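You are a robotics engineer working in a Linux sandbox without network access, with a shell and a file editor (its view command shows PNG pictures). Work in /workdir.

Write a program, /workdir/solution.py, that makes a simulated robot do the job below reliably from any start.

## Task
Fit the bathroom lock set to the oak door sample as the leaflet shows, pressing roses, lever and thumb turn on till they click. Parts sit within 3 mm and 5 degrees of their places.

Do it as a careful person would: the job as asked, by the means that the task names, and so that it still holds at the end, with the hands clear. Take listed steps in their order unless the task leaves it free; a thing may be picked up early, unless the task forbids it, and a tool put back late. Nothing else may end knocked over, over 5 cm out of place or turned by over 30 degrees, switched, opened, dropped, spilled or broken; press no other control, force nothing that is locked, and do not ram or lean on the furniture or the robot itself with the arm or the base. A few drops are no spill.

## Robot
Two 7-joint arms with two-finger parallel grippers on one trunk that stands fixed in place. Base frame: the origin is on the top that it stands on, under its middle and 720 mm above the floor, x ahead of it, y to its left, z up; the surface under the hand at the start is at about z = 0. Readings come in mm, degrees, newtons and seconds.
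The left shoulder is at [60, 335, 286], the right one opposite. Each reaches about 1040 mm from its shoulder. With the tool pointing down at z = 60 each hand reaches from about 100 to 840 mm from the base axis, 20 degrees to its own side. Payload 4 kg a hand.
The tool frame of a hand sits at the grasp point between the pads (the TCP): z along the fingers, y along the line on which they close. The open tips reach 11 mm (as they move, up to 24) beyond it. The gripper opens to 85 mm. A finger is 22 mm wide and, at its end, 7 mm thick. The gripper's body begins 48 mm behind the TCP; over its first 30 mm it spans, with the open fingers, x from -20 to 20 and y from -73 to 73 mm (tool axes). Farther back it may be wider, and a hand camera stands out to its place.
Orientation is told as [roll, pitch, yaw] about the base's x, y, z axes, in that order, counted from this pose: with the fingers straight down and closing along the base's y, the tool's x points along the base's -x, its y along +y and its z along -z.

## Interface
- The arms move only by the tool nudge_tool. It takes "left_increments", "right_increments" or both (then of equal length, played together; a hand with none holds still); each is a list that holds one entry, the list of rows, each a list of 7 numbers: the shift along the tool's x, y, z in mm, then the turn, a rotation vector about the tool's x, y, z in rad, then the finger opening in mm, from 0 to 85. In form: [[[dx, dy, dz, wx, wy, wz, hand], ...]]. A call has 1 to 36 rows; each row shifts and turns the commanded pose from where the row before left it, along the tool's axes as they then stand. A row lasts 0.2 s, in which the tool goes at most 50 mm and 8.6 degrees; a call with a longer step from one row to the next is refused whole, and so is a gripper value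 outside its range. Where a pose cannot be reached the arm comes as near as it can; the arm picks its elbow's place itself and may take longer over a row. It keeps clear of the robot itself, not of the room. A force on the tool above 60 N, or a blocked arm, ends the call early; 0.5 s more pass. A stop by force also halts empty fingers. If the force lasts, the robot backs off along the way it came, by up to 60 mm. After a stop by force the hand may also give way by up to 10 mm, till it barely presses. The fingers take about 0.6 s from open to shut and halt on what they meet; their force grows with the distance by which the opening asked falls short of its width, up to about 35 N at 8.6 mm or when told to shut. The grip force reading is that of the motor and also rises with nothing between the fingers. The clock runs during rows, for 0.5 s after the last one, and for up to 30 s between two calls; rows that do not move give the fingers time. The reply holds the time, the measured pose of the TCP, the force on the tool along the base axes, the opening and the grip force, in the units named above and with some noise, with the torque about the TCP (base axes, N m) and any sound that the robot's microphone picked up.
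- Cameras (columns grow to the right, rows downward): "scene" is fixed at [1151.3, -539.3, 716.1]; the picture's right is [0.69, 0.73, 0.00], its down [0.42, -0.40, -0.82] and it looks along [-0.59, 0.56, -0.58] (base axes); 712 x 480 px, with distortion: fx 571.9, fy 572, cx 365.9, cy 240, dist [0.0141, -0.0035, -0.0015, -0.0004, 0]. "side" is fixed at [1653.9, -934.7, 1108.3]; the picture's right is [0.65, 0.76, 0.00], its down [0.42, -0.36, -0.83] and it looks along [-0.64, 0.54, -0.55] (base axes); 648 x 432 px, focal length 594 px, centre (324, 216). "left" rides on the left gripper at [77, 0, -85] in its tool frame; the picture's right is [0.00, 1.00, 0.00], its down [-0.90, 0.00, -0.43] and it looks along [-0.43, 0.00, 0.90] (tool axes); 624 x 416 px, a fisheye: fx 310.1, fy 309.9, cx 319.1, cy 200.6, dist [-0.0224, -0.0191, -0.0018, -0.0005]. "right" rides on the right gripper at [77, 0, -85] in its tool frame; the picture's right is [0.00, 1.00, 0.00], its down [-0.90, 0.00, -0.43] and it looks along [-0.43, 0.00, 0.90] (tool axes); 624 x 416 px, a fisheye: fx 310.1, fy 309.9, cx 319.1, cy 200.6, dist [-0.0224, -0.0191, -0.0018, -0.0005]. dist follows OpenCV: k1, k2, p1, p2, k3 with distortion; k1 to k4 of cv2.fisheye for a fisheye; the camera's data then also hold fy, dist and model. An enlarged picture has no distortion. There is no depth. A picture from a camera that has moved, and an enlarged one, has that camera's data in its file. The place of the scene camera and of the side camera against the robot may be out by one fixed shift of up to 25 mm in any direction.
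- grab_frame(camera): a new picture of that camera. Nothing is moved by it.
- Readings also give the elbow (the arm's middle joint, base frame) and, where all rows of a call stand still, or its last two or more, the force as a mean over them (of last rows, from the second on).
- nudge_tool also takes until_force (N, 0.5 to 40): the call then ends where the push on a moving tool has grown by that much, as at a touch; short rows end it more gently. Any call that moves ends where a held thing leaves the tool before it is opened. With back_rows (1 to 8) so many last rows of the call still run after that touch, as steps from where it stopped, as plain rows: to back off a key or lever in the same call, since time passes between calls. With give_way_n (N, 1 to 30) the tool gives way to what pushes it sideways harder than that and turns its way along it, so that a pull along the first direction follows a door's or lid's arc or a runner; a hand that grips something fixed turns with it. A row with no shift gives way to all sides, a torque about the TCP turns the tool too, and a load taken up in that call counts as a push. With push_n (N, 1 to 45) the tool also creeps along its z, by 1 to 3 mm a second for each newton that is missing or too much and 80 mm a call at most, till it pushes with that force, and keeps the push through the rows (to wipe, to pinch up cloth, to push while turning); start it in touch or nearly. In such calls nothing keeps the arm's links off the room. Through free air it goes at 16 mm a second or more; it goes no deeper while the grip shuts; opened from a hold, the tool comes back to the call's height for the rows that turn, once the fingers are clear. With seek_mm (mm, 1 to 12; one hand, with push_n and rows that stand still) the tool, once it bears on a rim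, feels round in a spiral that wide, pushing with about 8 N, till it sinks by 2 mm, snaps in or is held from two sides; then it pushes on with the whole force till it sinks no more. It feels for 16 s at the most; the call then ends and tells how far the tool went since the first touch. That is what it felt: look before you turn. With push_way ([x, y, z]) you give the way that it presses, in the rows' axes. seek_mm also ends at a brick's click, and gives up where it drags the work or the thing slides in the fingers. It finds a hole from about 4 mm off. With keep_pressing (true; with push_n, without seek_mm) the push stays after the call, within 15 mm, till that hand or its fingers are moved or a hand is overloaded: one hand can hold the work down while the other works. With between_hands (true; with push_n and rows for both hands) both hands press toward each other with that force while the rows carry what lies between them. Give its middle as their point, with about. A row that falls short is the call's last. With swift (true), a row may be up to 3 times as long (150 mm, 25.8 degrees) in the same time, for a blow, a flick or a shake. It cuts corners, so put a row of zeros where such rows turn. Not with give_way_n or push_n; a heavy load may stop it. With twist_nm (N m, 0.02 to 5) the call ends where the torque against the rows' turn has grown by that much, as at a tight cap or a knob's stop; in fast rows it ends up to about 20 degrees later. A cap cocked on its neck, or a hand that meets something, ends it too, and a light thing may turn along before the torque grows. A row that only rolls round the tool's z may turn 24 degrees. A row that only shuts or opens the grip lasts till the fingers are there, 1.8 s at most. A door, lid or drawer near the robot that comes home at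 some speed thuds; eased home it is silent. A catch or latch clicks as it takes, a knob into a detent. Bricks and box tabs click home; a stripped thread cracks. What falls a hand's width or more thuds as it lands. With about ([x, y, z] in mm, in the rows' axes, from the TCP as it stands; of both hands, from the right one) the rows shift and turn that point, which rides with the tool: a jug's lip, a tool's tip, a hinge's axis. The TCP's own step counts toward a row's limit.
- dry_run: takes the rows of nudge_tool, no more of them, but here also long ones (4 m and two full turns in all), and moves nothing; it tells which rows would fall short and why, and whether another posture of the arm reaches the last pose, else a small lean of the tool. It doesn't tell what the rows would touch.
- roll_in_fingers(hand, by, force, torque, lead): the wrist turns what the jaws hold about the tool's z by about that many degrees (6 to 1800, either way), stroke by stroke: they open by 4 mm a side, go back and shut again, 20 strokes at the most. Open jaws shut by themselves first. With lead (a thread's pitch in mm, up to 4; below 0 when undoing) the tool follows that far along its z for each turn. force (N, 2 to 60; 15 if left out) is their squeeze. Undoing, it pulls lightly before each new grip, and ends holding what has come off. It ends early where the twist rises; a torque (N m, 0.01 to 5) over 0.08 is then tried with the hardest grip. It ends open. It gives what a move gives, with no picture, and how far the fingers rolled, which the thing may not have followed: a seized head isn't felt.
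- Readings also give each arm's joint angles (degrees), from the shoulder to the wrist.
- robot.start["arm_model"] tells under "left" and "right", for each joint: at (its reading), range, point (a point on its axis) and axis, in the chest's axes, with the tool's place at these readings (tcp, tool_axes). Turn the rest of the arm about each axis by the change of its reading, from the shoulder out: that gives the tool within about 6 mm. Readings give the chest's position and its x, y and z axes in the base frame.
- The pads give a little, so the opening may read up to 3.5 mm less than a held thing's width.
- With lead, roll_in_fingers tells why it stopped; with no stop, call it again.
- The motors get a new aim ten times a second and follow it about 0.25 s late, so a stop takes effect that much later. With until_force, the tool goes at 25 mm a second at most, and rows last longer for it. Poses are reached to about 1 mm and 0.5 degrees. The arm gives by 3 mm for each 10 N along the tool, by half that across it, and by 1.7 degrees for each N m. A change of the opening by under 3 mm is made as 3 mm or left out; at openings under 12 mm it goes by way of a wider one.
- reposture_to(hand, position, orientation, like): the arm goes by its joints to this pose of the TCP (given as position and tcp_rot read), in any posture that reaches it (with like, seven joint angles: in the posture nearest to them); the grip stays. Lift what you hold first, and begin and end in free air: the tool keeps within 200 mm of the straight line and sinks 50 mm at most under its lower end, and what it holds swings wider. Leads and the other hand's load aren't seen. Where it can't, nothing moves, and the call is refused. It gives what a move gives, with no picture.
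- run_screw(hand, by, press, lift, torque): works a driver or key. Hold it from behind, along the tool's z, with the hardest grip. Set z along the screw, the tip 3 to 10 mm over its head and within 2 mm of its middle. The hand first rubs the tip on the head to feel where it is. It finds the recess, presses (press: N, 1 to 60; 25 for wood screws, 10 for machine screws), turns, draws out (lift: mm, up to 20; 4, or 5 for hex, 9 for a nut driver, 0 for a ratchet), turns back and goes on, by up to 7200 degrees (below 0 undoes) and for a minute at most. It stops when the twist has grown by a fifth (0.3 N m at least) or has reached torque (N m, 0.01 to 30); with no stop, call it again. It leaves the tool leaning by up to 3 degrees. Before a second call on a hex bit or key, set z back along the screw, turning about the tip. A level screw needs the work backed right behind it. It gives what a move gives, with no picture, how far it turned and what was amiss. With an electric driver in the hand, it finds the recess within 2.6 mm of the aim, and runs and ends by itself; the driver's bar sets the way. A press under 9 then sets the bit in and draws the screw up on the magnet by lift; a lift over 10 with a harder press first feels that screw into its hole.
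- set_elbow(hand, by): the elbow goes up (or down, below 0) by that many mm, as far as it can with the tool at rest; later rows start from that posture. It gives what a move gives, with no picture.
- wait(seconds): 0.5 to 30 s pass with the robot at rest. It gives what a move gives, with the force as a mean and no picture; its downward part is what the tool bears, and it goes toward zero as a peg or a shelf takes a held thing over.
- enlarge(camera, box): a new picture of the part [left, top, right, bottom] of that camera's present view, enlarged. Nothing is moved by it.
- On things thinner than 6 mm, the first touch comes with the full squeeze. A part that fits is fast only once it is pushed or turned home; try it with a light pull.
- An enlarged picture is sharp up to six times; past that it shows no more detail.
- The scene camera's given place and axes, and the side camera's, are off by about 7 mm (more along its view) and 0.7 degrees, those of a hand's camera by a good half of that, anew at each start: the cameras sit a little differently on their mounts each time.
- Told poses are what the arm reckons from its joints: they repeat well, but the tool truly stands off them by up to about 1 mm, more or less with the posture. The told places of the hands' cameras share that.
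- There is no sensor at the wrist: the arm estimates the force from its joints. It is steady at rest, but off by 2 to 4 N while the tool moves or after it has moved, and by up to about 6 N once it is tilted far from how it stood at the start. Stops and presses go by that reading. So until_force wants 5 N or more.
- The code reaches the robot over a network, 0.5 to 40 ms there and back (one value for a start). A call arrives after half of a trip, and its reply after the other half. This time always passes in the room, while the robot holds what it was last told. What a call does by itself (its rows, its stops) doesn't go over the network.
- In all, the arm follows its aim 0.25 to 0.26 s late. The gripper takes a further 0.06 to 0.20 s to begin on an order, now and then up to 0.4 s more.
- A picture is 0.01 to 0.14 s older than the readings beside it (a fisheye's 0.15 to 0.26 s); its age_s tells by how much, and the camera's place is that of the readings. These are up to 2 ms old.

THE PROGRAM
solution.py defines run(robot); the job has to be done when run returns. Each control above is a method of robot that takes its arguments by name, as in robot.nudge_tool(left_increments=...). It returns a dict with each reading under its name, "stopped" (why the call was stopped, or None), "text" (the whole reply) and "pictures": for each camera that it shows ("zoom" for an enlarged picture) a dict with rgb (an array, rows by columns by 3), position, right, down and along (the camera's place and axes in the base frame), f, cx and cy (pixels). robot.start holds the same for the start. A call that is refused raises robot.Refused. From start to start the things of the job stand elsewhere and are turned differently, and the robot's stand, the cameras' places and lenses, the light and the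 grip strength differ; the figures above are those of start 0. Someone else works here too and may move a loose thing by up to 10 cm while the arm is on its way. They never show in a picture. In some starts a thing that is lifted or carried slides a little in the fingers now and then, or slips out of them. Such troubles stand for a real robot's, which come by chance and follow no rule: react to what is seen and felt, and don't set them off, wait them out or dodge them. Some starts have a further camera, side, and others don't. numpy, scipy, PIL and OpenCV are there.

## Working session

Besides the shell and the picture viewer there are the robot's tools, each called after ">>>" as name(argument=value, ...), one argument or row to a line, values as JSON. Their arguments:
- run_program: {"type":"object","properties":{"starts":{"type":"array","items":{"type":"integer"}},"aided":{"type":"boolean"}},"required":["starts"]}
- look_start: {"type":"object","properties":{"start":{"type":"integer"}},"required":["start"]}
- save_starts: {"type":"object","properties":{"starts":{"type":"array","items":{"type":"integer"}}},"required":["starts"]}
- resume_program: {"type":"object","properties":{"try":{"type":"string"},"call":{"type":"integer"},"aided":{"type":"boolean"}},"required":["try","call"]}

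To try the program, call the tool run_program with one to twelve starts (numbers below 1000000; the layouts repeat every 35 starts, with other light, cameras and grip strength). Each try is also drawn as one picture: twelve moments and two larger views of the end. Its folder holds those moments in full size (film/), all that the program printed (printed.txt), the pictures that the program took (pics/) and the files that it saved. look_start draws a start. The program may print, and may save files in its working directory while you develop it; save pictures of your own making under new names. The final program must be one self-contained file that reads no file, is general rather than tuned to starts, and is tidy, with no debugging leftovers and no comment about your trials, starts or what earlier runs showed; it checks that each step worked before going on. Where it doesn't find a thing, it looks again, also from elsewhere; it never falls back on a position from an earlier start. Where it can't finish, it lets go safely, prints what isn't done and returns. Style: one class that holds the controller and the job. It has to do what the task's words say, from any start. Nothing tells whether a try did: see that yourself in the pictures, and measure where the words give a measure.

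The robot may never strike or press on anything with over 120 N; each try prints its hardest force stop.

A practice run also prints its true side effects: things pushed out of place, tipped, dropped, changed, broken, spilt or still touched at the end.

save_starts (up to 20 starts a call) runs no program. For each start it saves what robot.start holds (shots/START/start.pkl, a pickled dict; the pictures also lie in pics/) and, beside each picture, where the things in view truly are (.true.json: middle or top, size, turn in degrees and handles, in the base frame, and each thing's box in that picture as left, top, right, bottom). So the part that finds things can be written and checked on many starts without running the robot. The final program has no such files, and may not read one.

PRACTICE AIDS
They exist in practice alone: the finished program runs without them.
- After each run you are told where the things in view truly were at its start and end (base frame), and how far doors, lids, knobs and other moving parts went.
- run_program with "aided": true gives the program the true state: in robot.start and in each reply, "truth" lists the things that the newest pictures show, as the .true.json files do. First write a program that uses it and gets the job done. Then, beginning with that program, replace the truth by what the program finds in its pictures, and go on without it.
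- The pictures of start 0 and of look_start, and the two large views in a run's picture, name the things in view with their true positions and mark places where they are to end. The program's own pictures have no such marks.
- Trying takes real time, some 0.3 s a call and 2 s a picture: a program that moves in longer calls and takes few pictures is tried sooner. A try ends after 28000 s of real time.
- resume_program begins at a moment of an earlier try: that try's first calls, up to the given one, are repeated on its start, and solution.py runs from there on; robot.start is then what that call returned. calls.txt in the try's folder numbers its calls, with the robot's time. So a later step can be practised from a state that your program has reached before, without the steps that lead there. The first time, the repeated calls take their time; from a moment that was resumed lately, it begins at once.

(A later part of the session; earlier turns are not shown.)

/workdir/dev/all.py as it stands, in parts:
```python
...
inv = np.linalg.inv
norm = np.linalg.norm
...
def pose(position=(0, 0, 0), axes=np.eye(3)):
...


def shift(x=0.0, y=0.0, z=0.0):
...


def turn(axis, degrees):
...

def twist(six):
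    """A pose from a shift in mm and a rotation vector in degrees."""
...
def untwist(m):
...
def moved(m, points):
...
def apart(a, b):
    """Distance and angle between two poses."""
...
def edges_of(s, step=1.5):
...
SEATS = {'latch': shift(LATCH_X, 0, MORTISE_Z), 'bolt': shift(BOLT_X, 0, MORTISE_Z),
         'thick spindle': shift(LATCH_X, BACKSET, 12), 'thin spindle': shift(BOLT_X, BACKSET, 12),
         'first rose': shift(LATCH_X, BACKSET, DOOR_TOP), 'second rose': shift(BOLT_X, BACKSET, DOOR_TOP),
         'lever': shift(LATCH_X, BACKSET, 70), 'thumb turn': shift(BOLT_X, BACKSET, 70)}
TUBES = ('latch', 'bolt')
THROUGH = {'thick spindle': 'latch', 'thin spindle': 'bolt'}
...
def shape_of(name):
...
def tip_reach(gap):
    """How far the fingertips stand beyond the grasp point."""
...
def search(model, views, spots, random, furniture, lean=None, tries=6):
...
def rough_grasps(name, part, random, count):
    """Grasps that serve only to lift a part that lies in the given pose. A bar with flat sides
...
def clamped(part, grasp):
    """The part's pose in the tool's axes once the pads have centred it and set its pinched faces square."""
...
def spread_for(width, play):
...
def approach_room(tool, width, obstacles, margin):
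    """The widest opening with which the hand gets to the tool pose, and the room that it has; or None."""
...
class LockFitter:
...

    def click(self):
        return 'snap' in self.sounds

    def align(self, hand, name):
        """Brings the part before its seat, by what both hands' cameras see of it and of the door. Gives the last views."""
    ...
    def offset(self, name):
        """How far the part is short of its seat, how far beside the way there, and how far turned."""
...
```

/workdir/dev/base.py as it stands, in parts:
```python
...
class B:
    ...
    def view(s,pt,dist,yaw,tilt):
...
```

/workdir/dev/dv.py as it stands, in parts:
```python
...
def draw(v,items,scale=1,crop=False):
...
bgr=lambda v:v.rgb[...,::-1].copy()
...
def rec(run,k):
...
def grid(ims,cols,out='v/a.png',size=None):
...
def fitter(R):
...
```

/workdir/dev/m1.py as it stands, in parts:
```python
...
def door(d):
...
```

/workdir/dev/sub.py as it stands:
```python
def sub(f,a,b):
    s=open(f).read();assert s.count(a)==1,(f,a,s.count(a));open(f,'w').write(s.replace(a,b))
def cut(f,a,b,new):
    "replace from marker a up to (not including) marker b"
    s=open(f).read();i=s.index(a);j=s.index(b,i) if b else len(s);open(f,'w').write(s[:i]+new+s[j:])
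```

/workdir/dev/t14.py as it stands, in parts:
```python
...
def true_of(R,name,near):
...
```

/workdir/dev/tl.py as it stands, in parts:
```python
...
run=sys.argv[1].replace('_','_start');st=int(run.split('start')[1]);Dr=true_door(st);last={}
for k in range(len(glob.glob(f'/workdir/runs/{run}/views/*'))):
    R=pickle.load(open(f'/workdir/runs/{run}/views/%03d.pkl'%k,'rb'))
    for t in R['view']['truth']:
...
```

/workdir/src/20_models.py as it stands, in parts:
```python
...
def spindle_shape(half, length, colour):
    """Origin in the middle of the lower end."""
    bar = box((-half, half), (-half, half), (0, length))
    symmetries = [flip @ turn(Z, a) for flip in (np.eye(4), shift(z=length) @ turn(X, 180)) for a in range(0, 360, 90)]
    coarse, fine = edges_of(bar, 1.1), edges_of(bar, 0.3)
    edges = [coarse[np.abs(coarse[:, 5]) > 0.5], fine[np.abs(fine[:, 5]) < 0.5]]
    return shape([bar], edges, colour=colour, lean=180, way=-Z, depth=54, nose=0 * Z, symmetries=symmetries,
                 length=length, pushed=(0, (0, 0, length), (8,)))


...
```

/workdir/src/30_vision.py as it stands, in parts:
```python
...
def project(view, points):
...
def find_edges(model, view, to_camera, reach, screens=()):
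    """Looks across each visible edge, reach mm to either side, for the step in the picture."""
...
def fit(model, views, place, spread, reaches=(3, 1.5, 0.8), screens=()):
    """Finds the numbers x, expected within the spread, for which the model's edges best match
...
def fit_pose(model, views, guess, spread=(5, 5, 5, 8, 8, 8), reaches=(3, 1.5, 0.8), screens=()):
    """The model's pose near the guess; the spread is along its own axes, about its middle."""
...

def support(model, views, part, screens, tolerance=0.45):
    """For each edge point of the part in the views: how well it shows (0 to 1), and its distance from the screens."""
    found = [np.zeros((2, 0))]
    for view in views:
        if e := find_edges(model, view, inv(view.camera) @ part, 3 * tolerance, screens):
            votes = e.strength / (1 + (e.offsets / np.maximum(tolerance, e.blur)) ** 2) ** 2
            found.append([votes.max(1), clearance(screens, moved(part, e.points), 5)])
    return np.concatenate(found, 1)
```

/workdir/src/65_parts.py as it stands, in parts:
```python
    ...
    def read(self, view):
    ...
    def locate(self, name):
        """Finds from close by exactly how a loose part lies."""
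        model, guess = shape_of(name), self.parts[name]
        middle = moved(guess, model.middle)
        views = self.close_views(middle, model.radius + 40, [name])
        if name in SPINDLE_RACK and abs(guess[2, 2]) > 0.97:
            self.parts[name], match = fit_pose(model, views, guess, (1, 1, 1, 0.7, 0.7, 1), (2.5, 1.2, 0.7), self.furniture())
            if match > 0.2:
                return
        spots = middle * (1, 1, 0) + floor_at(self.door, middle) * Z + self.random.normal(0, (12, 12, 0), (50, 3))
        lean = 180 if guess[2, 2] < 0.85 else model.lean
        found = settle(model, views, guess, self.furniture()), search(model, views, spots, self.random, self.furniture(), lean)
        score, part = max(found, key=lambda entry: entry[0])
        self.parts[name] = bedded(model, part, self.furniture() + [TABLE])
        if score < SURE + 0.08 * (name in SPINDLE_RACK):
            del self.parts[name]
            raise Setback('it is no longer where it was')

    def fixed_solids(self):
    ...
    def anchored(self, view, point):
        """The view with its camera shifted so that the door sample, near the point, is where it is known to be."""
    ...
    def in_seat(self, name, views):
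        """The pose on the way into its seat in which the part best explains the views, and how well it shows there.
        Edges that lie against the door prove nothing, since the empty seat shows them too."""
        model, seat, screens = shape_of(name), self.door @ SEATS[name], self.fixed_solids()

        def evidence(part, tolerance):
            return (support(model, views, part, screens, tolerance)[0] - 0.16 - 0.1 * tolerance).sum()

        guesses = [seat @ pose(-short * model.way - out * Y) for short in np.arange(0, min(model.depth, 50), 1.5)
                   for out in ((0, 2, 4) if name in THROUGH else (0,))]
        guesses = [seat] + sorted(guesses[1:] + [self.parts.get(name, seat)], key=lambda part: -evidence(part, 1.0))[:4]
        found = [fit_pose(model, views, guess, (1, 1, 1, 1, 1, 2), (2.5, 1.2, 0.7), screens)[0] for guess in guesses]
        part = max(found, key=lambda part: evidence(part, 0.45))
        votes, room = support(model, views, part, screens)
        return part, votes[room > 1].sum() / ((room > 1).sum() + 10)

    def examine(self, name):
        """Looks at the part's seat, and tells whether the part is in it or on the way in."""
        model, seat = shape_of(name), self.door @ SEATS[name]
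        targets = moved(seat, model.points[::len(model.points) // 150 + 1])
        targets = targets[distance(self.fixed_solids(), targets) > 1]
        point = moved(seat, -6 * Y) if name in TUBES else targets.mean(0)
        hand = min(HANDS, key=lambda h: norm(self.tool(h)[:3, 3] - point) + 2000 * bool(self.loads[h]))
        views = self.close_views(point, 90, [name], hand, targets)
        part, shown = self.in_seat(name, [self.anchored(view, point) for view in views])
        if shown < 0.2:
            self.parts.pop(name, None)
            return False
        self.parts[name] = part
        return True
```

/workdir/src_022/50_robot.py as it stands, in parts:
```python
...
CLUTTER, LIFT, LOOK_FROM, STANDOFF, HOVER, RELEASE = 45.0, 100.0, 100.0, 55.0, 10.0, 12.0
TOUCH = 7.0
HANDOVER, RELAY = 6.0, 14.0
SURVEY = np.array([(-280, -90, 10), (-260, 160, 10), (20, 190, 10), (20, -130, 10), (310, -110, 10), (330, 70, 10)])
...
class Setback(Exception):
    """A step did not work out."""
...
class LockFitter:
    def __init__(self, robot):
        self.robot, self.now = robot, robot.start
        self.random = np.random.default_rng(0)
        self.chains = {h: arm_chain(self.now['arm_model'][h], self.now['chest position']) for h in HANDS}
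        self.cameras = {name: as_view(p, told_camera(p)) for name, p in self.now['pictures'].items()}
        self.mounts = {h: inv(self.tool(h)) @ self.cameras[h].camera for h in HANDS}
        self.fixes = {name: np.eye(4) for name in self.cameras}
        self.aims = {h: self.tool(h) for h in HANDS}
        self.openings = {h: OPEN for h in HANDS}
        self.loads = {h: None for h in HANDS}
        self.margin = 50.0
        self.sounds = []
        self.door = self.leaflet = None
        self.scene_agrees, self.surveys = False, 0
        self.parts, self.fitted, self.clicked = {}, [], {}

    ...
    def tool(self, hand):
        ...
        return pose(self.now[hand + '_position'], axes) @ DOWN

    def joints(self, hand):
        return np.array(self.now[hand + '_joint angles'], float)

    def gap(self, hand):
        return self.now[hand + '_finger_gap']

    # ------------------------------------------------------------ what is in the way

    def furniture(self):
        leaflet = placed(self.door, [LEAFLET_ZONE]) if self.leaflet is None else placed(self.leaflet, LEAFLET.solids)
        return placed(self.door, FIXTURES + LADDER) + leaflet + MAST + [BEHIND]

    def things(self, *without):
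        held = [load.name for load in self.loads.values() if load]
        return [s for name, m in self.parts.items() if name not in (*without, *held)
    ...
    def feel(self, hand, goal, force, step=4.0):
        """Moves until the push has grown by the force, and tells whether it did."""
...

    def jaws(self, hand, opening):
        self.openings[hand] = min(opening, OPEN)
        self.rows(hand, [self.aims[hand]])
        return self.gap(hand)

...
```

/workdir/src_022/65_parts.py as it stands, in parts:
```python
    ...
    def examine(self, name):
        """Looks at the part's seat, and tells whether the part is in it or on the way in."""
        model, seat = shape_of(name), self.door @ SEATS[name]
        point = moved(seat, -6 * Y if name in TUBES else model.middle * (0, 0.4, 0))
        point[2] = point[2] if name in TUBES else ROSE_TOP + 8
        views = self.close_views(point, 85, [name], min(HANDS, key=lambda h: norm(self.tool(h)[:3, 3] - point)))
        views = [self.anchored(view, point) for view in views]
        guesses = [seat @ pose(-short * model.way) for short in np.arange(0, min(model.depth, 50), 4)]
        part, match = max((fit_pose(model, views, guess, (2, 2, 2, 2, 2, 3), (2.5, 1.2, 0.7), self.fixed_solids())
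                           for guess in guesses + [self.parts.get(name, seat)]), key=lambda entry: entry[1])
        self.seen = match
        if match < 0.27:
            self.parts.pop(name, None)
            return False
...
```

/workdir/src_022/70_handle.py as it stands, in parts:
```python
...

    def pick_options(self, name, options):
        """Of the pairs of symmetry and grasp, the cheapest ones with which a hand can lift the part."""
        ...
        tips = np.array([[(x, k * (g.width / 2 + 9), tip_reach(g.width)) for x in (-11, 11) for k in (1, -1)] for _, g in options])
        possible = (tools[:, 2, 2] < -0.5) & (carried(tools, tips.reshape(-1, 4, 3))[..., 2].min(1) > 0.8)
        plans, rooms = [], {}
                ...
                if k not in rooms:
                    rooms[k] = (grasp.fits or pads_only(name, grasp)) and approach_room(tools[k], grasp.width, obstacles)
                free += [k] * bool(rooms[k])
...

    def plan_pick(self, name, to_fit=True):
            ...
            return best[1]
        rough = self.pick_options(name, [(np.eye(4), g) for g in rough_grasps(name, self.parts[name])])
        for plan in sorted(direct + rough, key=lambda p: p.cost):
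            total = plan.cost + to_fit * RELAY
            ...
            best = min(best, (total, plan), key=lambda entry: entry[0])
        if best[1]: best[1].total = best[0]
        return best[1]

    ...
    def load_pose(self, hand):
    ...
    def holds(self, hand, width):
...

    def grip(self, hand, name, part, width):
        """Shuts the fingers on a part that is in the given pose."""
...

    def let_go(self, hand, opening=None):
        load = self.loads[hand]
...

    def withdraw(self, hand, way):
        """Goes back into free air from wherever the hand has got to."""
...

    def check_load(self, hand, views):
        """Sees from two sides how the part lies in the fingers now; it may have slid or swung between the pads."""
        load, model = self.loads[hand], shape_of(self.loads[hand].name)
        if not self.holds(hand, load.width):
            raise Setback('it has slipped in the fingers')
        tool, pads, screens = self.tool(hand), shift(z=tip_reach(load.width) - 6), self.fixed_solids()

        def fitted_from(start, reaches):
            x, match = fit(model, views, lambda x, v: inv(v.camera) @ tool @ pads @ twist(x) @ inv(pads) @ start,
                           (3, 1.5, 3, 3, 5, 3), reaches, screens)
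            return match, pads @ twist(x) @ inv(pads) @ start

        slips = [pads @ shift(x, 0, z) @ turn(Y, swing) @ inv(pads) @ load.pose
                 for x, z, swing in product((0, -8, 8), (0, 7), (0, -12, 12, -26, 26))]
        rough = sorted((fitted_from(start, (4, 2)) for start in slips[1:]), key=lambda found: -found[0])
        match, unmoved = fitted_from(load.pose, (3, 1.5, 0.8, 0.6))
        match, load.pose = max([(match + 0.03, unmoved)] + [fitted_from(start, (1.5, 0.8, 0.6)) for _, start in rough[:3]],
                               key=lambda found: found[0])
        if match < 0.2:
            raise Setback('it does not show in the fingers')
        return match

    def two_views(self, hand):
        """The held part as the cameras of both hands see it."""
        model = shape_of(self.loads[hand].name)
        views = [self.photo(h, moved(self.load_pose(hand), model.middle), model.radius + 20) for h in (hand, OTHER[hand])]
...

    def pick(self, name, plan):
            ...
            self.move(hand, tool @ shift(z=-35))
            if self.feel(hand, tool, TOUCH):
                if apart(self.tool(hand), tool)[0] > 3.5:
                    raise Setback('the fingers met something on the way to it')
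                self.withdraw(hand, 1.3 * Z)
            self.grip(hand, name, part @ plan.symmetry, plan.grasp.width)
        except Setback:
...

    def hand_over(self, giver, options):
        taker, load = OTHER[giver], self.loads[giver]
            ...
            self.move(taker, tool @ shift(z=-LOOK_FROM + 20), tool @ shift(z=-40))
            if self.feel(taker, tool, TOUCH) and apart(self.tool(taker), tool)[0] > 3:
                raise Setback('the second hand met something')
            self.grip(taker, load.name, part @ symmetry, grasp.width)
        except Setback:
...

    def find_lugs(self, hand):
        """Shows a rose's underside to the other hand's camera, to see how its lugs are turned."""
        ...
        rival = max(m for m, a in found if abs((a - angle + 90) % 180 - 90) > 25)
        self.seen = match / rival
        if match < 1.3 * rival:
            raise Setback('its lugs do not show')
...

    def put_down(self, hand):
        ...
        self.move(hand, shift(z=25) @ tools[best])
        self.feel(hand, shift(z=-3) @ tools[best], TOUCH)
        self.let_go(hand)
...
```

```bash
cd /workdir && cat > /tmp/ed4.py <<'E'
exec(open('/workdir/dev/sub.py').read())
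V='src/30_vision.py'
open(V,'a').write('''

def evidence(model, views, part, screens, tolerance=0.45):
    """By how much the part's edges show better than chance would have it."""
    return (support(model, views, part, screens, tolerance)[0] - 0.16 - 0.1 * tolerance).sum()
''')
P='src/65_parts.py'
sub(P,"""
        def evidence(part, tolerance):
            return (support(model, views, part, screens, tolerance)[0] - 0.16 - 0.1 * tolerance).sum()

""","")
sub(P,"""        guesses = [seat] + sorted(guesses[1:] + [self.parts.get(name, seat)], key=lambda part: -evidence(part, 1.0))[:4]
        found = [fit_pose(model, views, guess, (1, 1, 1, 1, 1, 2), (2.5, 1.2, 0.7), screens)[0] for guess in guesses]
        part = max(found, key=lambda part: evidence(part, 0.45))
        votes, room = support(model, views, part, screens)
        return part, votes[room > 1].sum() / ((room > 1).sum() + 10)""",
"""        likely = sorted(guesses[1:] + [self.parts.get(name, seat)], key=lambda m: -evidence(model, views, m, screens, 1.0))
        found = [fit_pose(model, views, m, (1, 1, 1, 1, 1, 2), (2.5, 1.2, 0.7), screens)[0] for m in [seat] + likely[:4]]
        part = max(found, key=lambda m: evidence(model, views, m, screens))
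        votes = support(model, views, part, screens)
        return part, votes.sum() / (len(votes) + 10)""")
sub(P,'''how well it shows there.
        Edges that lie against the door prove nothing, since the empty seat shows them too."""''','''how well it shows there."""''')
cut(V,"def support(","def evidence",'''def support(model, views, part, screens, tolerance=0.45):
    """How well each edge point of the part shows in the views, from 0 to 1."""
    found = [e for view in views if (e := find_edges(model, view, inv(view.camera) @ part, 3 * tolerance, screens))]
    votes = [(e.strength / (1 + (e.offsets / np.maximum(tolerance, e.blur)) ** 2) ** 2).max(1) for e in found]
    return np.concatenate(votes + [np.zeros(0)])


''')
sub(V,"screens, tolerance)[0] - 0.16","screens, tolerance) - 0.16")
sub(P,'''        """Looks at the part's seat, and tells whether the part is in it or on the way in."""''',
'''        """Looks at the part's seat, and tells whether the part is in it or on the way in.
        An empty mortise has the edges of a flush faceplate, so there the touch has to agree."""''')
sub(P,"""        part, shown = self.in_seat(name, [self.anchored(view, point) for view in views])
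        if shown < 0.2:
            self.parts.pop(name, None)
            return False
        self.parts[name] = part
        return True
""","""        self.parts[name], shown = self.in_seat(name, [self.anchored(view, point) for view in views])
        flush = name in TUBES and self.offset(name)[0] < FLUSH
        if not (name in self.home if flush else shown > (0.17 if name in self.home else 0.25)):
            self.forget(name)
        return name in self.parts

    def forget(self, name):
        self.parts.pop(name, None)
        self.home.discard(name)
""")
sub(P,"            del self.parts[name]\n","            self.forget(name)\n")
R='src/50_robot.py'
sub(R,"self.parts, self.fitted, self.clicked = {}, [], {}","self.parts, self.fitted, self.home = {}, [], set()")
sub(R,"TOUCH = 7.0\n","TOUCH, FLUSH = 7.0, 5.0\n")
sub(R,"""    def jaws(self""",'''    def probe(self, hand, goal, near=2.0):
        """Feels its way to the goal, and tells how far it stays short. The force reading wavers,
        so a stop that is not near the goal counts only if the hand stops there again."""
        left = np.inf
        while self.feel(hand, goal, TOUCH):
            before, left = left, apart(self.tool(hand), goal)[0]
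            if left < near or left > before - 1.2 or self.click():
                return left
        return 0.0

    def jaws(self''')
sub(R,"""    # ------------------------------------------------------------ what is in the way""","""    def click(self):
        return 'snap' in self.sounds

    # ------------------------------------------------------------ what is in the way""")

H='src/70_handle.py'
sub(H,"def pick_options(self, name, options):","def pick_options(self, name, options, margin=1.2):")
sub(H,"[..., 2].min(1) > 0.8)","[..., 2].min(1) > margin - 0.4)")
sub(H,"approach_room(tools[k], grasp.width, obstacles)","approach_room(tools[k], grasp.width, obstacles, margin)")
sub(H,"""        rough = self.pick_options(name, [(np.eye(4), g) for g in rough_grasps(name, self.parts[name])])
""","""        for count, margin in ((1200, 1.2), (4000, 1.05), (4000, 0.2)):
            rough = self.pick_options(name, [(np.eye(4), g) for g in rough_grasps(name, self.parts[name], self.random, count)], margin)
            if direct or rough:
                break
""")
sub(H,"        if best[1]: best[1].total = best[0]\n","")
cut(H,"    def grip(","    def let_go(",'''    def grip(self, hand, name, part, grasp):
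        """Shuts the fingers on a part that is in the given pose."""
        self.jaws(hand, 0)
        if not self.holds(hand, grasp.width):
            self.jaws(hand, spread_for(max(self.gap(hand), grasp.width), 5))
            raise Setback('the fingers did not get it')
        self.home.discard(name)
        self.loads[hand] = SimpleNamespace(name=name, pose=clamped(inv(self.tool(hand)) @ part, grasp), width=grasp.width,
                                           lean=self.tool(hand), flat=grasp.fits or name in (*TUBES, *THROUGH), turned=False)

''')
cut(H,"    def check_load(","    def two_views(",'''    def check_load(self, hand, views):
        """Sees from two sides how the part lies in the fingers now; it may have slid or swung between the pads."""
        load, model = self.loads[hand], shape_of(self.loads[hand].name)
        if not self.holds(hand, load.width):
            raise Setback('it has slipped in the fingers')
        pads, screens = self.tool(hand) @ shift(z=tip_reach(load.width) - 6), self.fixed_solids()
        rocking = 0.1 if load.flat else 2.0

        def fitted_from(start, reaches):
            x, _ = fit(model, views, lambda x, v: inv(v.camera) @ pads @ twist(x) @ inv(pads) @ start,
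                       (3, 0.7, 3, rocking, 4, rocking), reaches, screens)
            return pads @ twist(x) @ inv(pads) @ start

        slips = [pads @ shift(x, 0, z) @ turn(Y, swing) @ inv(pads) @ self.load_pose(hand)
                 for x, z, swing in product((0, -6, 6), (0, -12, -6, 6, 12), (0, -7, 7, -16, 16, -28, 28))]
        slips = sorted(slips[1:], key=lambda m: -evidence(model, views, m, screens, 2.0))
        found = [fitted_from(m, (4, 2, 1, 0.6)) for m in slips[:8]] + [fitted_from(self.load_pose(hand), (2.5, 1.2, 0.6))]
        scores = np.array([evidence(model, views, m, screens) for m in found])
        scores[-1] += 0.1 * abs(scores[-1]) + 2
        part = found[scores.argmax()]
        if min(support(model, [view], part, screens).sum() for view in views) < 8 or scores.max() < 10:
            raise Setback('it does not show in the fingers')
        load.pose = inv(self.tool(hand)) @ part

''')
sub(H,"        self.seen = match\n        if match < 0.2:\n","        if match < 0.13:\n")
sub(H,"""            if self.feel(hand, tool, TOUCH):
                if apart(self.tool(hand), tool)[0] > 3.5:
                    raise Setback('the fingers met something on the way to it')
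                self.withdraw(hand, 1.3 * Z)
            self.grip(hand, name, part @ plan.symmetry, plan.grasp.width)""","""            left = self.probe(hand, tool)
            if left > 3.5:
                raise Setback('the fingers met something on the way to it')
            if left:
                self.withdraw(hand, 1.3 * Z)
            self.grip(hand, name, part @ plan.symmetry, plan.grasp)""")
sub(H,"if self.feel(taker, tool, TOUCH) and apart(self.tool(taker), tool)[0] > 3:","if self.probe(taker, tool) > 3:")
sub(H,"part @ symmetry, grasp.width)","part @ symmetry, grasp)")
sub(H,"        self.seen = match / rival\n","")
sub(H,"self.feel(hand, shift(z=-3) @ tools[best], TOUCH)","self.probe(hand, shift(z=-3) @ tools[best], 5)")
E
python /tmp/ed4.py; export OMP_NUM_THREADS=1 OPENBLAS_NUM_THREADS=1; cat > dev/t15.py <<'E'
# in-hand check on saved views, from a true or perturbed prior
__name__='x';exec(open('/workdir/dev/t14.py').read())
def pairs(run):
    n=len(glob.glob(f'/workdir/runs/{run}/views/*'));first=None;out=[];k=0
    while k<n-1:
        R=pickle.load(open(f'/workdir/runs/{run}/views/%03d.pkl'%k,'rb'))
        if R['stack'][-1] in('align','hand_over','find_lugs'): out.append(k);k+=2
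        else: k+=1
    return out
rng=np.random.default_rng(1);want,amount=sys.argv[1],float(sys.argv[2])
for run in sys.argv[3:]:
    run=run.replace('_','_start');last=None;reps=0
    for k in pairs(run):
        Rs=[rec(run,k),rec(run,k+1)];s=fitter(Rs[0]);hand=Rs[0].view.name;load=s.loads[hand]
        if not re.search(want,load.name): continue
        if last is None or last[0]!=(load.name,hand,Rs[0].stack[-1]) or k-last[1]>6: last=[(load.name,hand,Rs[0].stack[-1]),k,load.pose];reps=0
        last[1]=k;reps+=1
        if reps>2: continue
        model=shape_of(load.name);load.pose=last[2];load.flat=getattr(load,'flat',Rs[0].stack[-1]!='hand_over' or load.name in TUBES);s.holds=lambda *a:True
        views=[s.anchored(R.view,moved(s.door@SEATS[load.name],model.nose-model.depth*model.way)) if R.stack[-1]=='align' else R.view for R in Rs]
        if Rs[0].stack[-1]!='align': views[1].slack=1.5
        t=true_of(Rs[0],load.name,moved(s.load_pose(hand),model.middle));e0=moved(s.load_pose(hand),model.middle)-t['centre']
        pads=shift(z=tip_reach(load.width)-6);d=rng.uniform(-1,1,3)*(7,10,18)*amount
        load.pose=pads@shift(d[0],0,d[1])@turn(Y,d[2])@inv(pads)@load.pose;t0=time.time()
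        try: s.check_load(hand,views);m=s.load_pose(hand);r='%s tilt %.1f/%d sup %s'%((moved(m,model.middle)-t['centre']).round(1),np.degrees(np.arccos(m[2,2])),t['tilt'],[int(support(model,[v],m,s.fixed_solids()).sum()) for v in views])
        except Setback as e: r=e
        print(run[9:],k,load.name[:7],Rs[0].stack[-1][:4],d.round() if amount else e0.round(1),'->',r,'%.0fs'%(time.time()-t0),flush=True)
E
(python dev/t15.py spindle 0 022_0 022_1 022_5 022_7 022_12 > /tmp/a.txt 2>&1 &  python dev/t15.py spindle 1 022_0 022_1 022_5 022_7 022_12 > /tmp/b.txt 2>&1; wait); cat /tmp/a.txt /tmp/b.txt | sed 's/  */ /g'
```

```text
0 38 thick s alig [ 0.4 -0.1 -0.8] -> [0.1 0.7 0.5] tilt 0.6/1 sup [102, 75] 2s
0 40 thick s alig [-0.1 -0.7 -0.2] -> [-0.1 0.4 1.3] tilt 0.8/0 sup [103, 80] 2s
1 38 thick s alig [-0.5 -0.1 -0.6] -> [-1.1 0.8 0.5] tilt 1.1/1 sup [110, 89] 2s
1 40 thick s alig [-0.8 -0.7 -0.3] -> [-1.4 0.5 1.1] tilt 0.7/0 sup [108, 84] 2s
5 41 thick s alig [-1.4 -1. -0.1] -> [-0.7 -0.3 -0.9] tilt 0.7/1 sup [136, 32] 2s
5 43 thick s alig [-0.5 0.1 -0.9] -> [ 0.1 1.1 -2.4] tilt 0.1/1 sup [100, 63] 2s
5 50 thin sp alig [-0.5 0.3 0.3] -> [-0. 0.6 1.6] tilt 0.9/1 sup [96, 74] 2s
5 52 thin sp alig [-0.3 0.5 0.8] -> [-0.1 0.5 1.6] tilt 0.7/0 sup [96, 59] 2s
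7 42 thick s alig [0.6 0.2 0.1] -> [0.4 0.2 0.9] tilt 1.6/1 sup [96, 74] 2s
7 44 thick s alig [0.8 0.6 0.4] -> [0.5 0.2 1.5] tilt 0.4/1 sup [107, 66] 2s
7 72 thin sp alig [ 0.2 -0.1 -0.6] -> it does not show in the fingers 2s
7 74 thin sp alig [ 0. -0.9 -0.3] -> [-0.5 -0.1 1.3] tilt 0.7/1 sup [85, 48] 2s
12 41 thick s alig [-0. -0.9 0.1] -> [-0.5 -0.2 1.1] tilt 2.4/2 sup [97, 77] 2s
12 43 thick s alig [ 0.6 -0.5 0.1] -> [-0. -3.1 1.2] tilt 5.9/0 sup [107, 56] 2s
12 50 thin sp alig [ 0.1 0.1 -0.5] -> it does not show in the fingers 2s
12 52 thin sp alig [-0.4 0. -0.2] -> [-0.7 2.6 0. ] tilt 6.8/2 sup [96, 29] 2s
0 38 thick s alig [ 0. 9. -13.] -> [ 0.2 -0.8 -8.5] tilt 4.3/1 sup [138, 51] 2s
0 40 thick s alig [ 6. -4. -3.] -> [0.1 0.8 1.1] tilt 0.8/0 sup [114, 87] 2s
1 38 thick s alig [ 5. -2. 2.] -> [-1.1 0.8 0.5] tilt 1.1/1 sup [110, 90] 2s
1 40 thick s alig [-7. 5. 1.] -> [-1.4 0.5 1.2] tilt 0.7/0 sup [108, 84] 2s
5 41 thick s alig [-2. 6. -7.] -> [-0.8 -0.1 -0.4] tilt 0.7/1 sup [126, 39] 2s
5 43 thick s alig [-1. -7. -3.] -> [0.2 1. 0.3] tilt 0.8/1 sup [110, 67] 2s
5 50 thin sp alig [-4. -5. 9.] -> [-0. 0.6 1.6] tilt 1.0/1 sup [96, 74] 2s
5 52 thin sp alig [-3. -0. 17.] -> [-4.9 0.6 -4.5] tilt 1.7/0 sup [128, 29] 2s
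7 42 thick s alig [6. 4. 1.] -> [0.4 0.2 1. ] tilt 1.6/1 sup [94, 75] 2s
7 44 thick s alig [-3. -7. 17.] -> [0.5 0.2 1.5] tilt 0.5/1 sup [105, 67] 2s
7 72 thin sp alig [ 0. -8. 4.] -> it does not show in the fingers 2s
7 74 thin sp alig [ 4. 2. 15.] -> [-0.5 -0.1 1.3] tilt 0.7/1 sup [86, 48] 2s
12 41 thick s alig [-6. 1. -1.] -> [-0.5 -0.2 1.1] tilt 2.3/2 sup [97, 76] 2s
12 43 thick s alig [-6. 3. 13.] -> [0.1 0.1 1.2] tilt 1.3/0 sup [89, 77] 2s
12 50 thin sp alig [ 1. -5. 12.] -> it does not show in the fingers 2s
12 52 thin sp alig [0. 0. 9.] -> [-0.4 7.9 -7.7] tilt 1.8/2 sup [101, 27] 2s
```

```bash
cd /workdir && export OMP_NUM_THREADS=1 OPENBLAS_NUM_THREADS=1; cat > /tmp/t.py <<'E'
__name__='x';exec(open('/workdir/dev/t14.py').read())
ims=[]
def zoom(v,p,r,size=420):
    c=project(v,np.array(p,float));h=r*v.f/norm(p-v.camera[:3,3]);k=size/(2*h)
    w=SimpleNamespace(**vars(v));w.rgb=cv2.warpAffine(v.rgb,np.array([[k,0,size/2-k*c[0]],[0,k,size/2-k*c[1]]]),(size,size),flags=cv2.INTER_CUBIC);w.f=v.f*k;w.centre=(v.centre-c)*k+size/2;w.blurs={};return w
for run,k,k0 in (('022_start12',43,41),('022_start0',38,38)):
    Rs=[rec(run,k),rec(run,k+1)];s=fitter(Rs[0]);hand=Rs[0].view.name;load=s.loads[hand];load.pose=rec(run,k0).loads[hand]['pose'];model=shape_of(load.name);load.flat=True;s.holds=lambda *a:True
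    views=[s.anchored(R.view,moved(s.door@SEATS[load.name],model.nose-model.depth*model.way)) for R in Rs];m0=s.load_pose(hand)
    print([(v.camera-rec(run,k+i).view.camera)[:3,3] for i,v in enumerate(views)])
    s.check_load(hand,views);m1=s.load_pose(hand)
    for v,r in zip(views,(38,52)):
        w=zoom(v,moved(m0,model.middle+(8*Z if r==38 else 0*Z)),r);ims+=[bgr(w),draw(w,[(model,m0,(0,255,0))]),draw(w,[(model,m1,(0,0,255))])]
grid(ims,6,size=250 if 0 else None);im=cv2.imread('v/a.png');W=420;im=np.concatenate([np.concatenate([im[r*W:(r+1)*W,c*W+90:(c+1)*W-90] if c<3 or r else im[r*W:(r+1)*W,c*W+60:(c+1)*W-120] for c in range(6)],1) for r in range(2)],0);cv2.imwrite('v/a.png',im)
E
python /tmp/t.py
```

```text
[array([-0.33, -1.01,  0.07]), array([-0.33,  0.42,  0.21])]
[array([-0.08, -0.28, -0.17]), array([0.71, 0.41, 0.29])]
```

View /workdir/v/a.png

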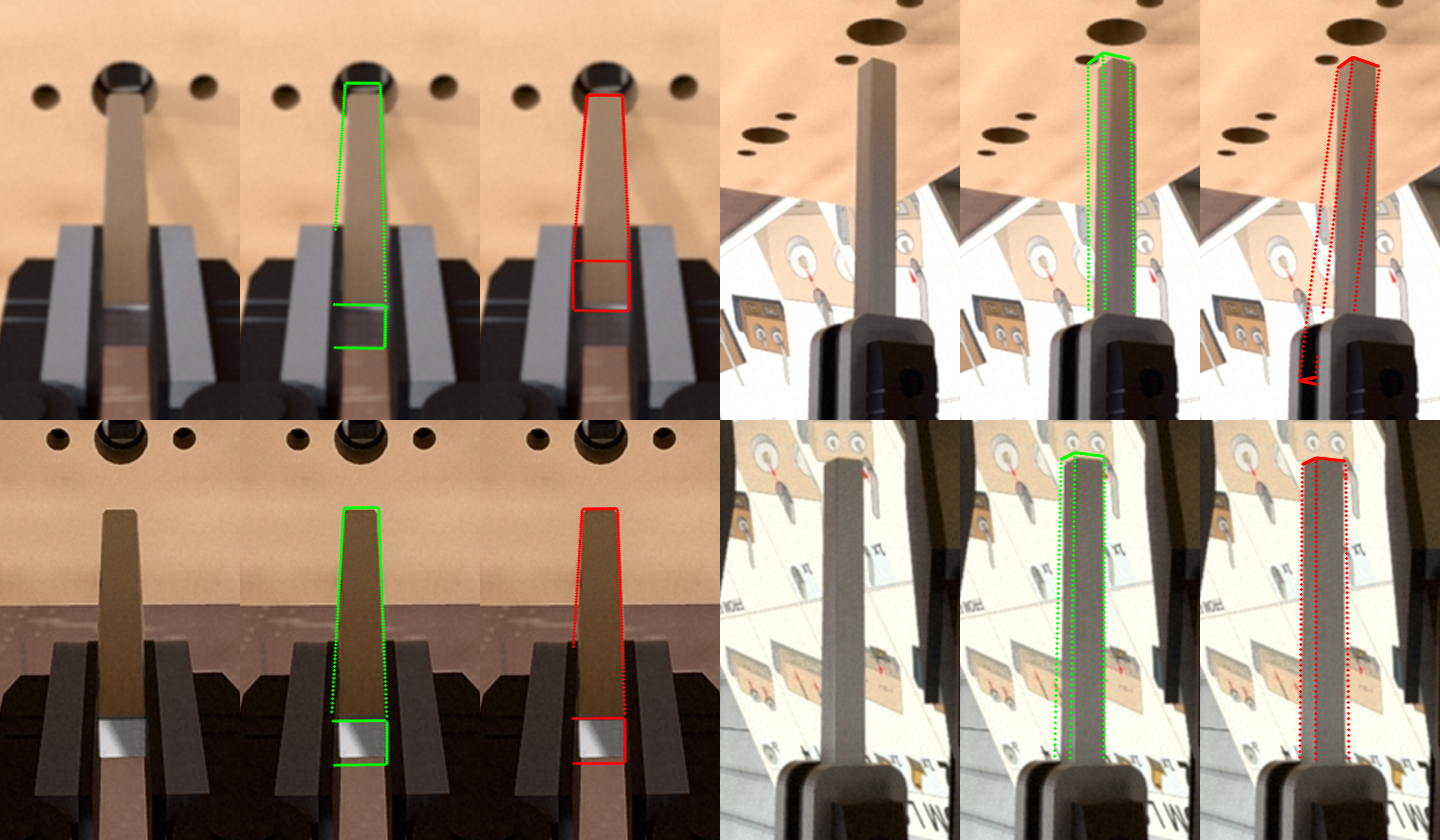

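```bash
cd /workdir && cat > /tmp/ed5.py <<'E'
exec(open('/workdir/dev/sub.py').read())
H='src/70_handle.py'
cut(H,"        rocking = 0.1 if","        if min(support","""        before, rocking = self.load_pose(hand), 0.1 if load.flat else 2.0

        def slipped(part, six):
            return pads @ twist(six) @ inv(pads) @ part

        def fitted_from(start):
            x, _ = fit(model, views, lambda x, v: inv(v.camera) @ slipped(start, x), (3, 0.7, 3, rocking, 4, rocking), (3, 1.5, 0.7), screens)
            return slipped(start, x)

        def merit(part, tolerance=0.45):
            slip = untwist(inv(pads) @ part @ inv(before) @ pads)
            return evidence(model, views, part, screens, tolerance) - norm(slip * (1.5, 3, 1.2, 1, 0.8, 1))

        guesses = [slipped(before, six) for six in self.random.laplace(0, (3, 0, 4, 0, 7, 0), (180, 6))]
        part = max(map(fitted_from, [before] + sorted(guesses, key=lambda m: -merit(m, 1.6))[:6]), key=merit)
        for six in self.random.normal(0, (1.5, 0, 2, 0, 2.5, 0), (7, 6)):
            part = max(part, fitted_from(slipped(part, six)), key=merit)
""")
sub(H," < 8 or scores.max() < 10:"," < 8 or merit(part) < 5:")
M='src/20_models.py'
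sub(M,"""    coarse, fine = edges_of(bar, 1.1), edges_of(bar, 0.3)
""","""    coarse, fine = (edges_of(bar._replace(half=bar.half - (0.1, 0.1, 0.3)), step) for step in (0.9, 0.4))
""")
E
python /tmp/ed5.py; export OMP_NUM_THREADS=1 OPENBLAS_NUM_THREADS=1; (python dev/t15.py spindle 0 022_0 022_1 022_5 022_7 022_12 > /tmp/a.txt 2>&1 &  python dev/t15.py spindle 1 022_0 022_1 022_5 022_7 022_12 > /tmp/b.txt 2>&1; wait); cat /tmp/a.txt /tmp/b.txt | sed 's/  */ /g'
```

```text
0 38 thick s alig [ 0.4 -0.1 -0.8] -> [ 0.3 0.7 -0. ] tilt 1.1/1 sup [144, 90] 3s
0 40 thick s alig [-0.1 -0.7 -0.2] -> [0.1 0.5 0.8] tilt 0.6/0 sup [135, 99] 4s
1 38 thick s alig [-0.5 -0.1 -0.6] -> [-1. 0.7 0.2] tilt 0.8/1 sup [124, 99] 3s
1 40 thick s alig [-0.8 -0.7 -0.3] -> [-1.2 0.5 0.6] tilt 0.8/0 sup [126, 100] 4s
5 41 thick s alig [-1.4 -1. -0.1] -> [-0.7 -0.1 -0. ] tilt 0.4/1 sup [156, 43] 3s
5 43 thick s alig [-0.5 0.1 -0.9] -> [ 0.3 1. -0.1] tilt 0.5/1 sup [122, 64] 4s
5 50 thin sp alig [-0.5 0.3 0.3] -> [-0.1 0.4 1.4] tilt 0.5/1 sup [104, 90] 3s
5 52 thin sp alig [-0.3 0.5 0.8] -> [0. 0.3 1.3] tilt 0.9/0 sup [116, 74] 4s
7 42 thick s alig [0.6 0.2 0.1] -> [0.3 0. 0.6] tilt 1.3/1 sup [116, 87] 4s
7 44 thick s alig [0.8 0.6 0.4] -> [ 0.3 -0. 1.2] tilt 0.6/1 sup [118, 96] 4s
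7 72 thin sp alig [ 0.2 -0.1 -0.6] -> it does not show in the fingers 3s
7 74 thin sp alig [ 0. -0.9 -0.3] -> [-0.5 0.5 1.1] tilt 0.3/1 sup [82, 54] 3s
12 41 thick s alig [-0. -0.9 0.1] -> [-0.6 0.2 1. ] tilt 1.4/2 sup [119, 100] 4s
12 43 thick s alig [ 0.6 -0.5 0.1] -> [-0.3 0.9 1. ] tilt 0.6/0 sup [90, 94] 4s
12 50 thin sp alig [ 0.1 0.1 -0.5] -> it does not show in the fingers 3s
12 52 thin sp alig [-0.4 0. -0.2] -> [-0.8 0.6 1. ] tilt 1.9/2 sup [94, 75] 3s
0 38 thick s alig [ 0. 9. -13.] -> [ 0.3 0.7 -0. ] tilt 1.1/1 sup [144, 90] 3s
0 40 thick s alig [ 6. -4. -3.] -> [0.1 0.5 0.8] tilt 0.6/0 sup [136, 102] 4s
1 38 thick s alig [ 5. -2. 2.] -> [-0.9 0.9 0.1] tilt 1.3/1 sup [119, 104] 3s
1 40 thick s alig [-7. 5. 1.] -> [-1.2 0.1 0.6] tilt 0.8/0 sup [122, 90] 4s
5 41 thick s alig [-2. 6. -7.] -> [-0.6 -0.4 1.1] tilt 0.7/1 sup [140, 43] 3s
5 43 thick s alig [-1. -7. -3.] -> [ 0.3 1. -0. ] tilt 0.5/1 sup [121, 64] 4s
5 50 thin sp alig [-4. -5. 9.] -> [-0.1 0.5 1.3] tilt 0.4/1 sup [104, 90] 3s
5 52 thin sp alig [-3. -0. 17.] -> [-2.5 0.4 1.3] tilt 4.0/0 sup [109, 36] 3s
7 42 thick s alig [6. 4. 1.] -> [0.3 0. 0.6] tilt 1.3/1 sup [116, 87] 4s
7 44 thick s alig [-3. -7. 17.] -> [ 0.2 -3. 13.4] tilt 0.9/1 sup [126, 60] 4s
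7 72 thin sp alig [ 0. -8. 4.] -> it does not show in the fingers 3s
7 74 thin sp alig [ 4. 2. 15.] -> [-0.5 0.5 1.1] tilt 0.3/1 sup [82, 53] 4s
12 41 thick s alig [-6. 1. -1.] -> [-0.6 0.2 1. ] tilt 1.4/2 sup [118, 100] 4s
12 43 thick s alig [-6. 3. 13.] -> [-0.3 0.9 1. ] tilt 0.6/0 sup [91, 94] 4s
12 50 thin sp alig [ 1. -5. 12.] -> it does not show in the fingers 3s
12 52 thin sp alig [0. 0. 9.] -> [-0.8 0.6 1. ] tilt 1.9/2 sup [94, 75] 3s
```

```bash
cd /workdir && ls -la && wc -l src/*.py && cat build.sh
```

```text
total 160
drwxr-xr-x 10 agent agent   4096 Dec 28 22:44 .
drwxr-xr-x 22 root  root    4096 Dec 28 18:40 ..
-rwxr-xr-x  1 agent agent     60 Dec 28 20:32 build.sh
drwxr-xr-x  2 agent agent   4096 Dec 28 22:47 dev
-rw-r--r--  1 agent agent    750 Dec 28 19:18 mont.py
drwxr-xr-x  2 agent agent   4096 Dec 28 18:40 pics
drwxr-xr-x 41 agent agent   4096 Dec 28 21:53 runs
drwxr-xr-x 42 agent agent   4096 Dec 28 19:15 shots
-rw-r--r--  1 agent agent 108568 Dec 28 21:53 solution.py
drwxr-xr-x  2 agent agent   4096 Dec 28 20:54 src
drwxr-xr-x  2 agent agent   4096 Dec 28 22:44 src_022
drwxr-xr-x  3 agent agent   4096 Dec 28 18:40 start0
drwxr-xr-x  2 agent agent   4096 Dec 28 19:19 v
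   233 src/10_geom.py
   171 src/20_models.py
   101 src/25_kin.py
   137 src/30_vision.py
    81 src/35_find.py
   218 src/40_parts.py
   130 src/45_grasps.py
   249 src/50_robot.py
   100 src/60_look.py
   129 src/65_parts.py
   270 src/70_handle.py
   270 src/80_job.py
  2089 total
#!/bin/sh
cat /workdir/src/*.py "$@" > /workdir/solution.py
```

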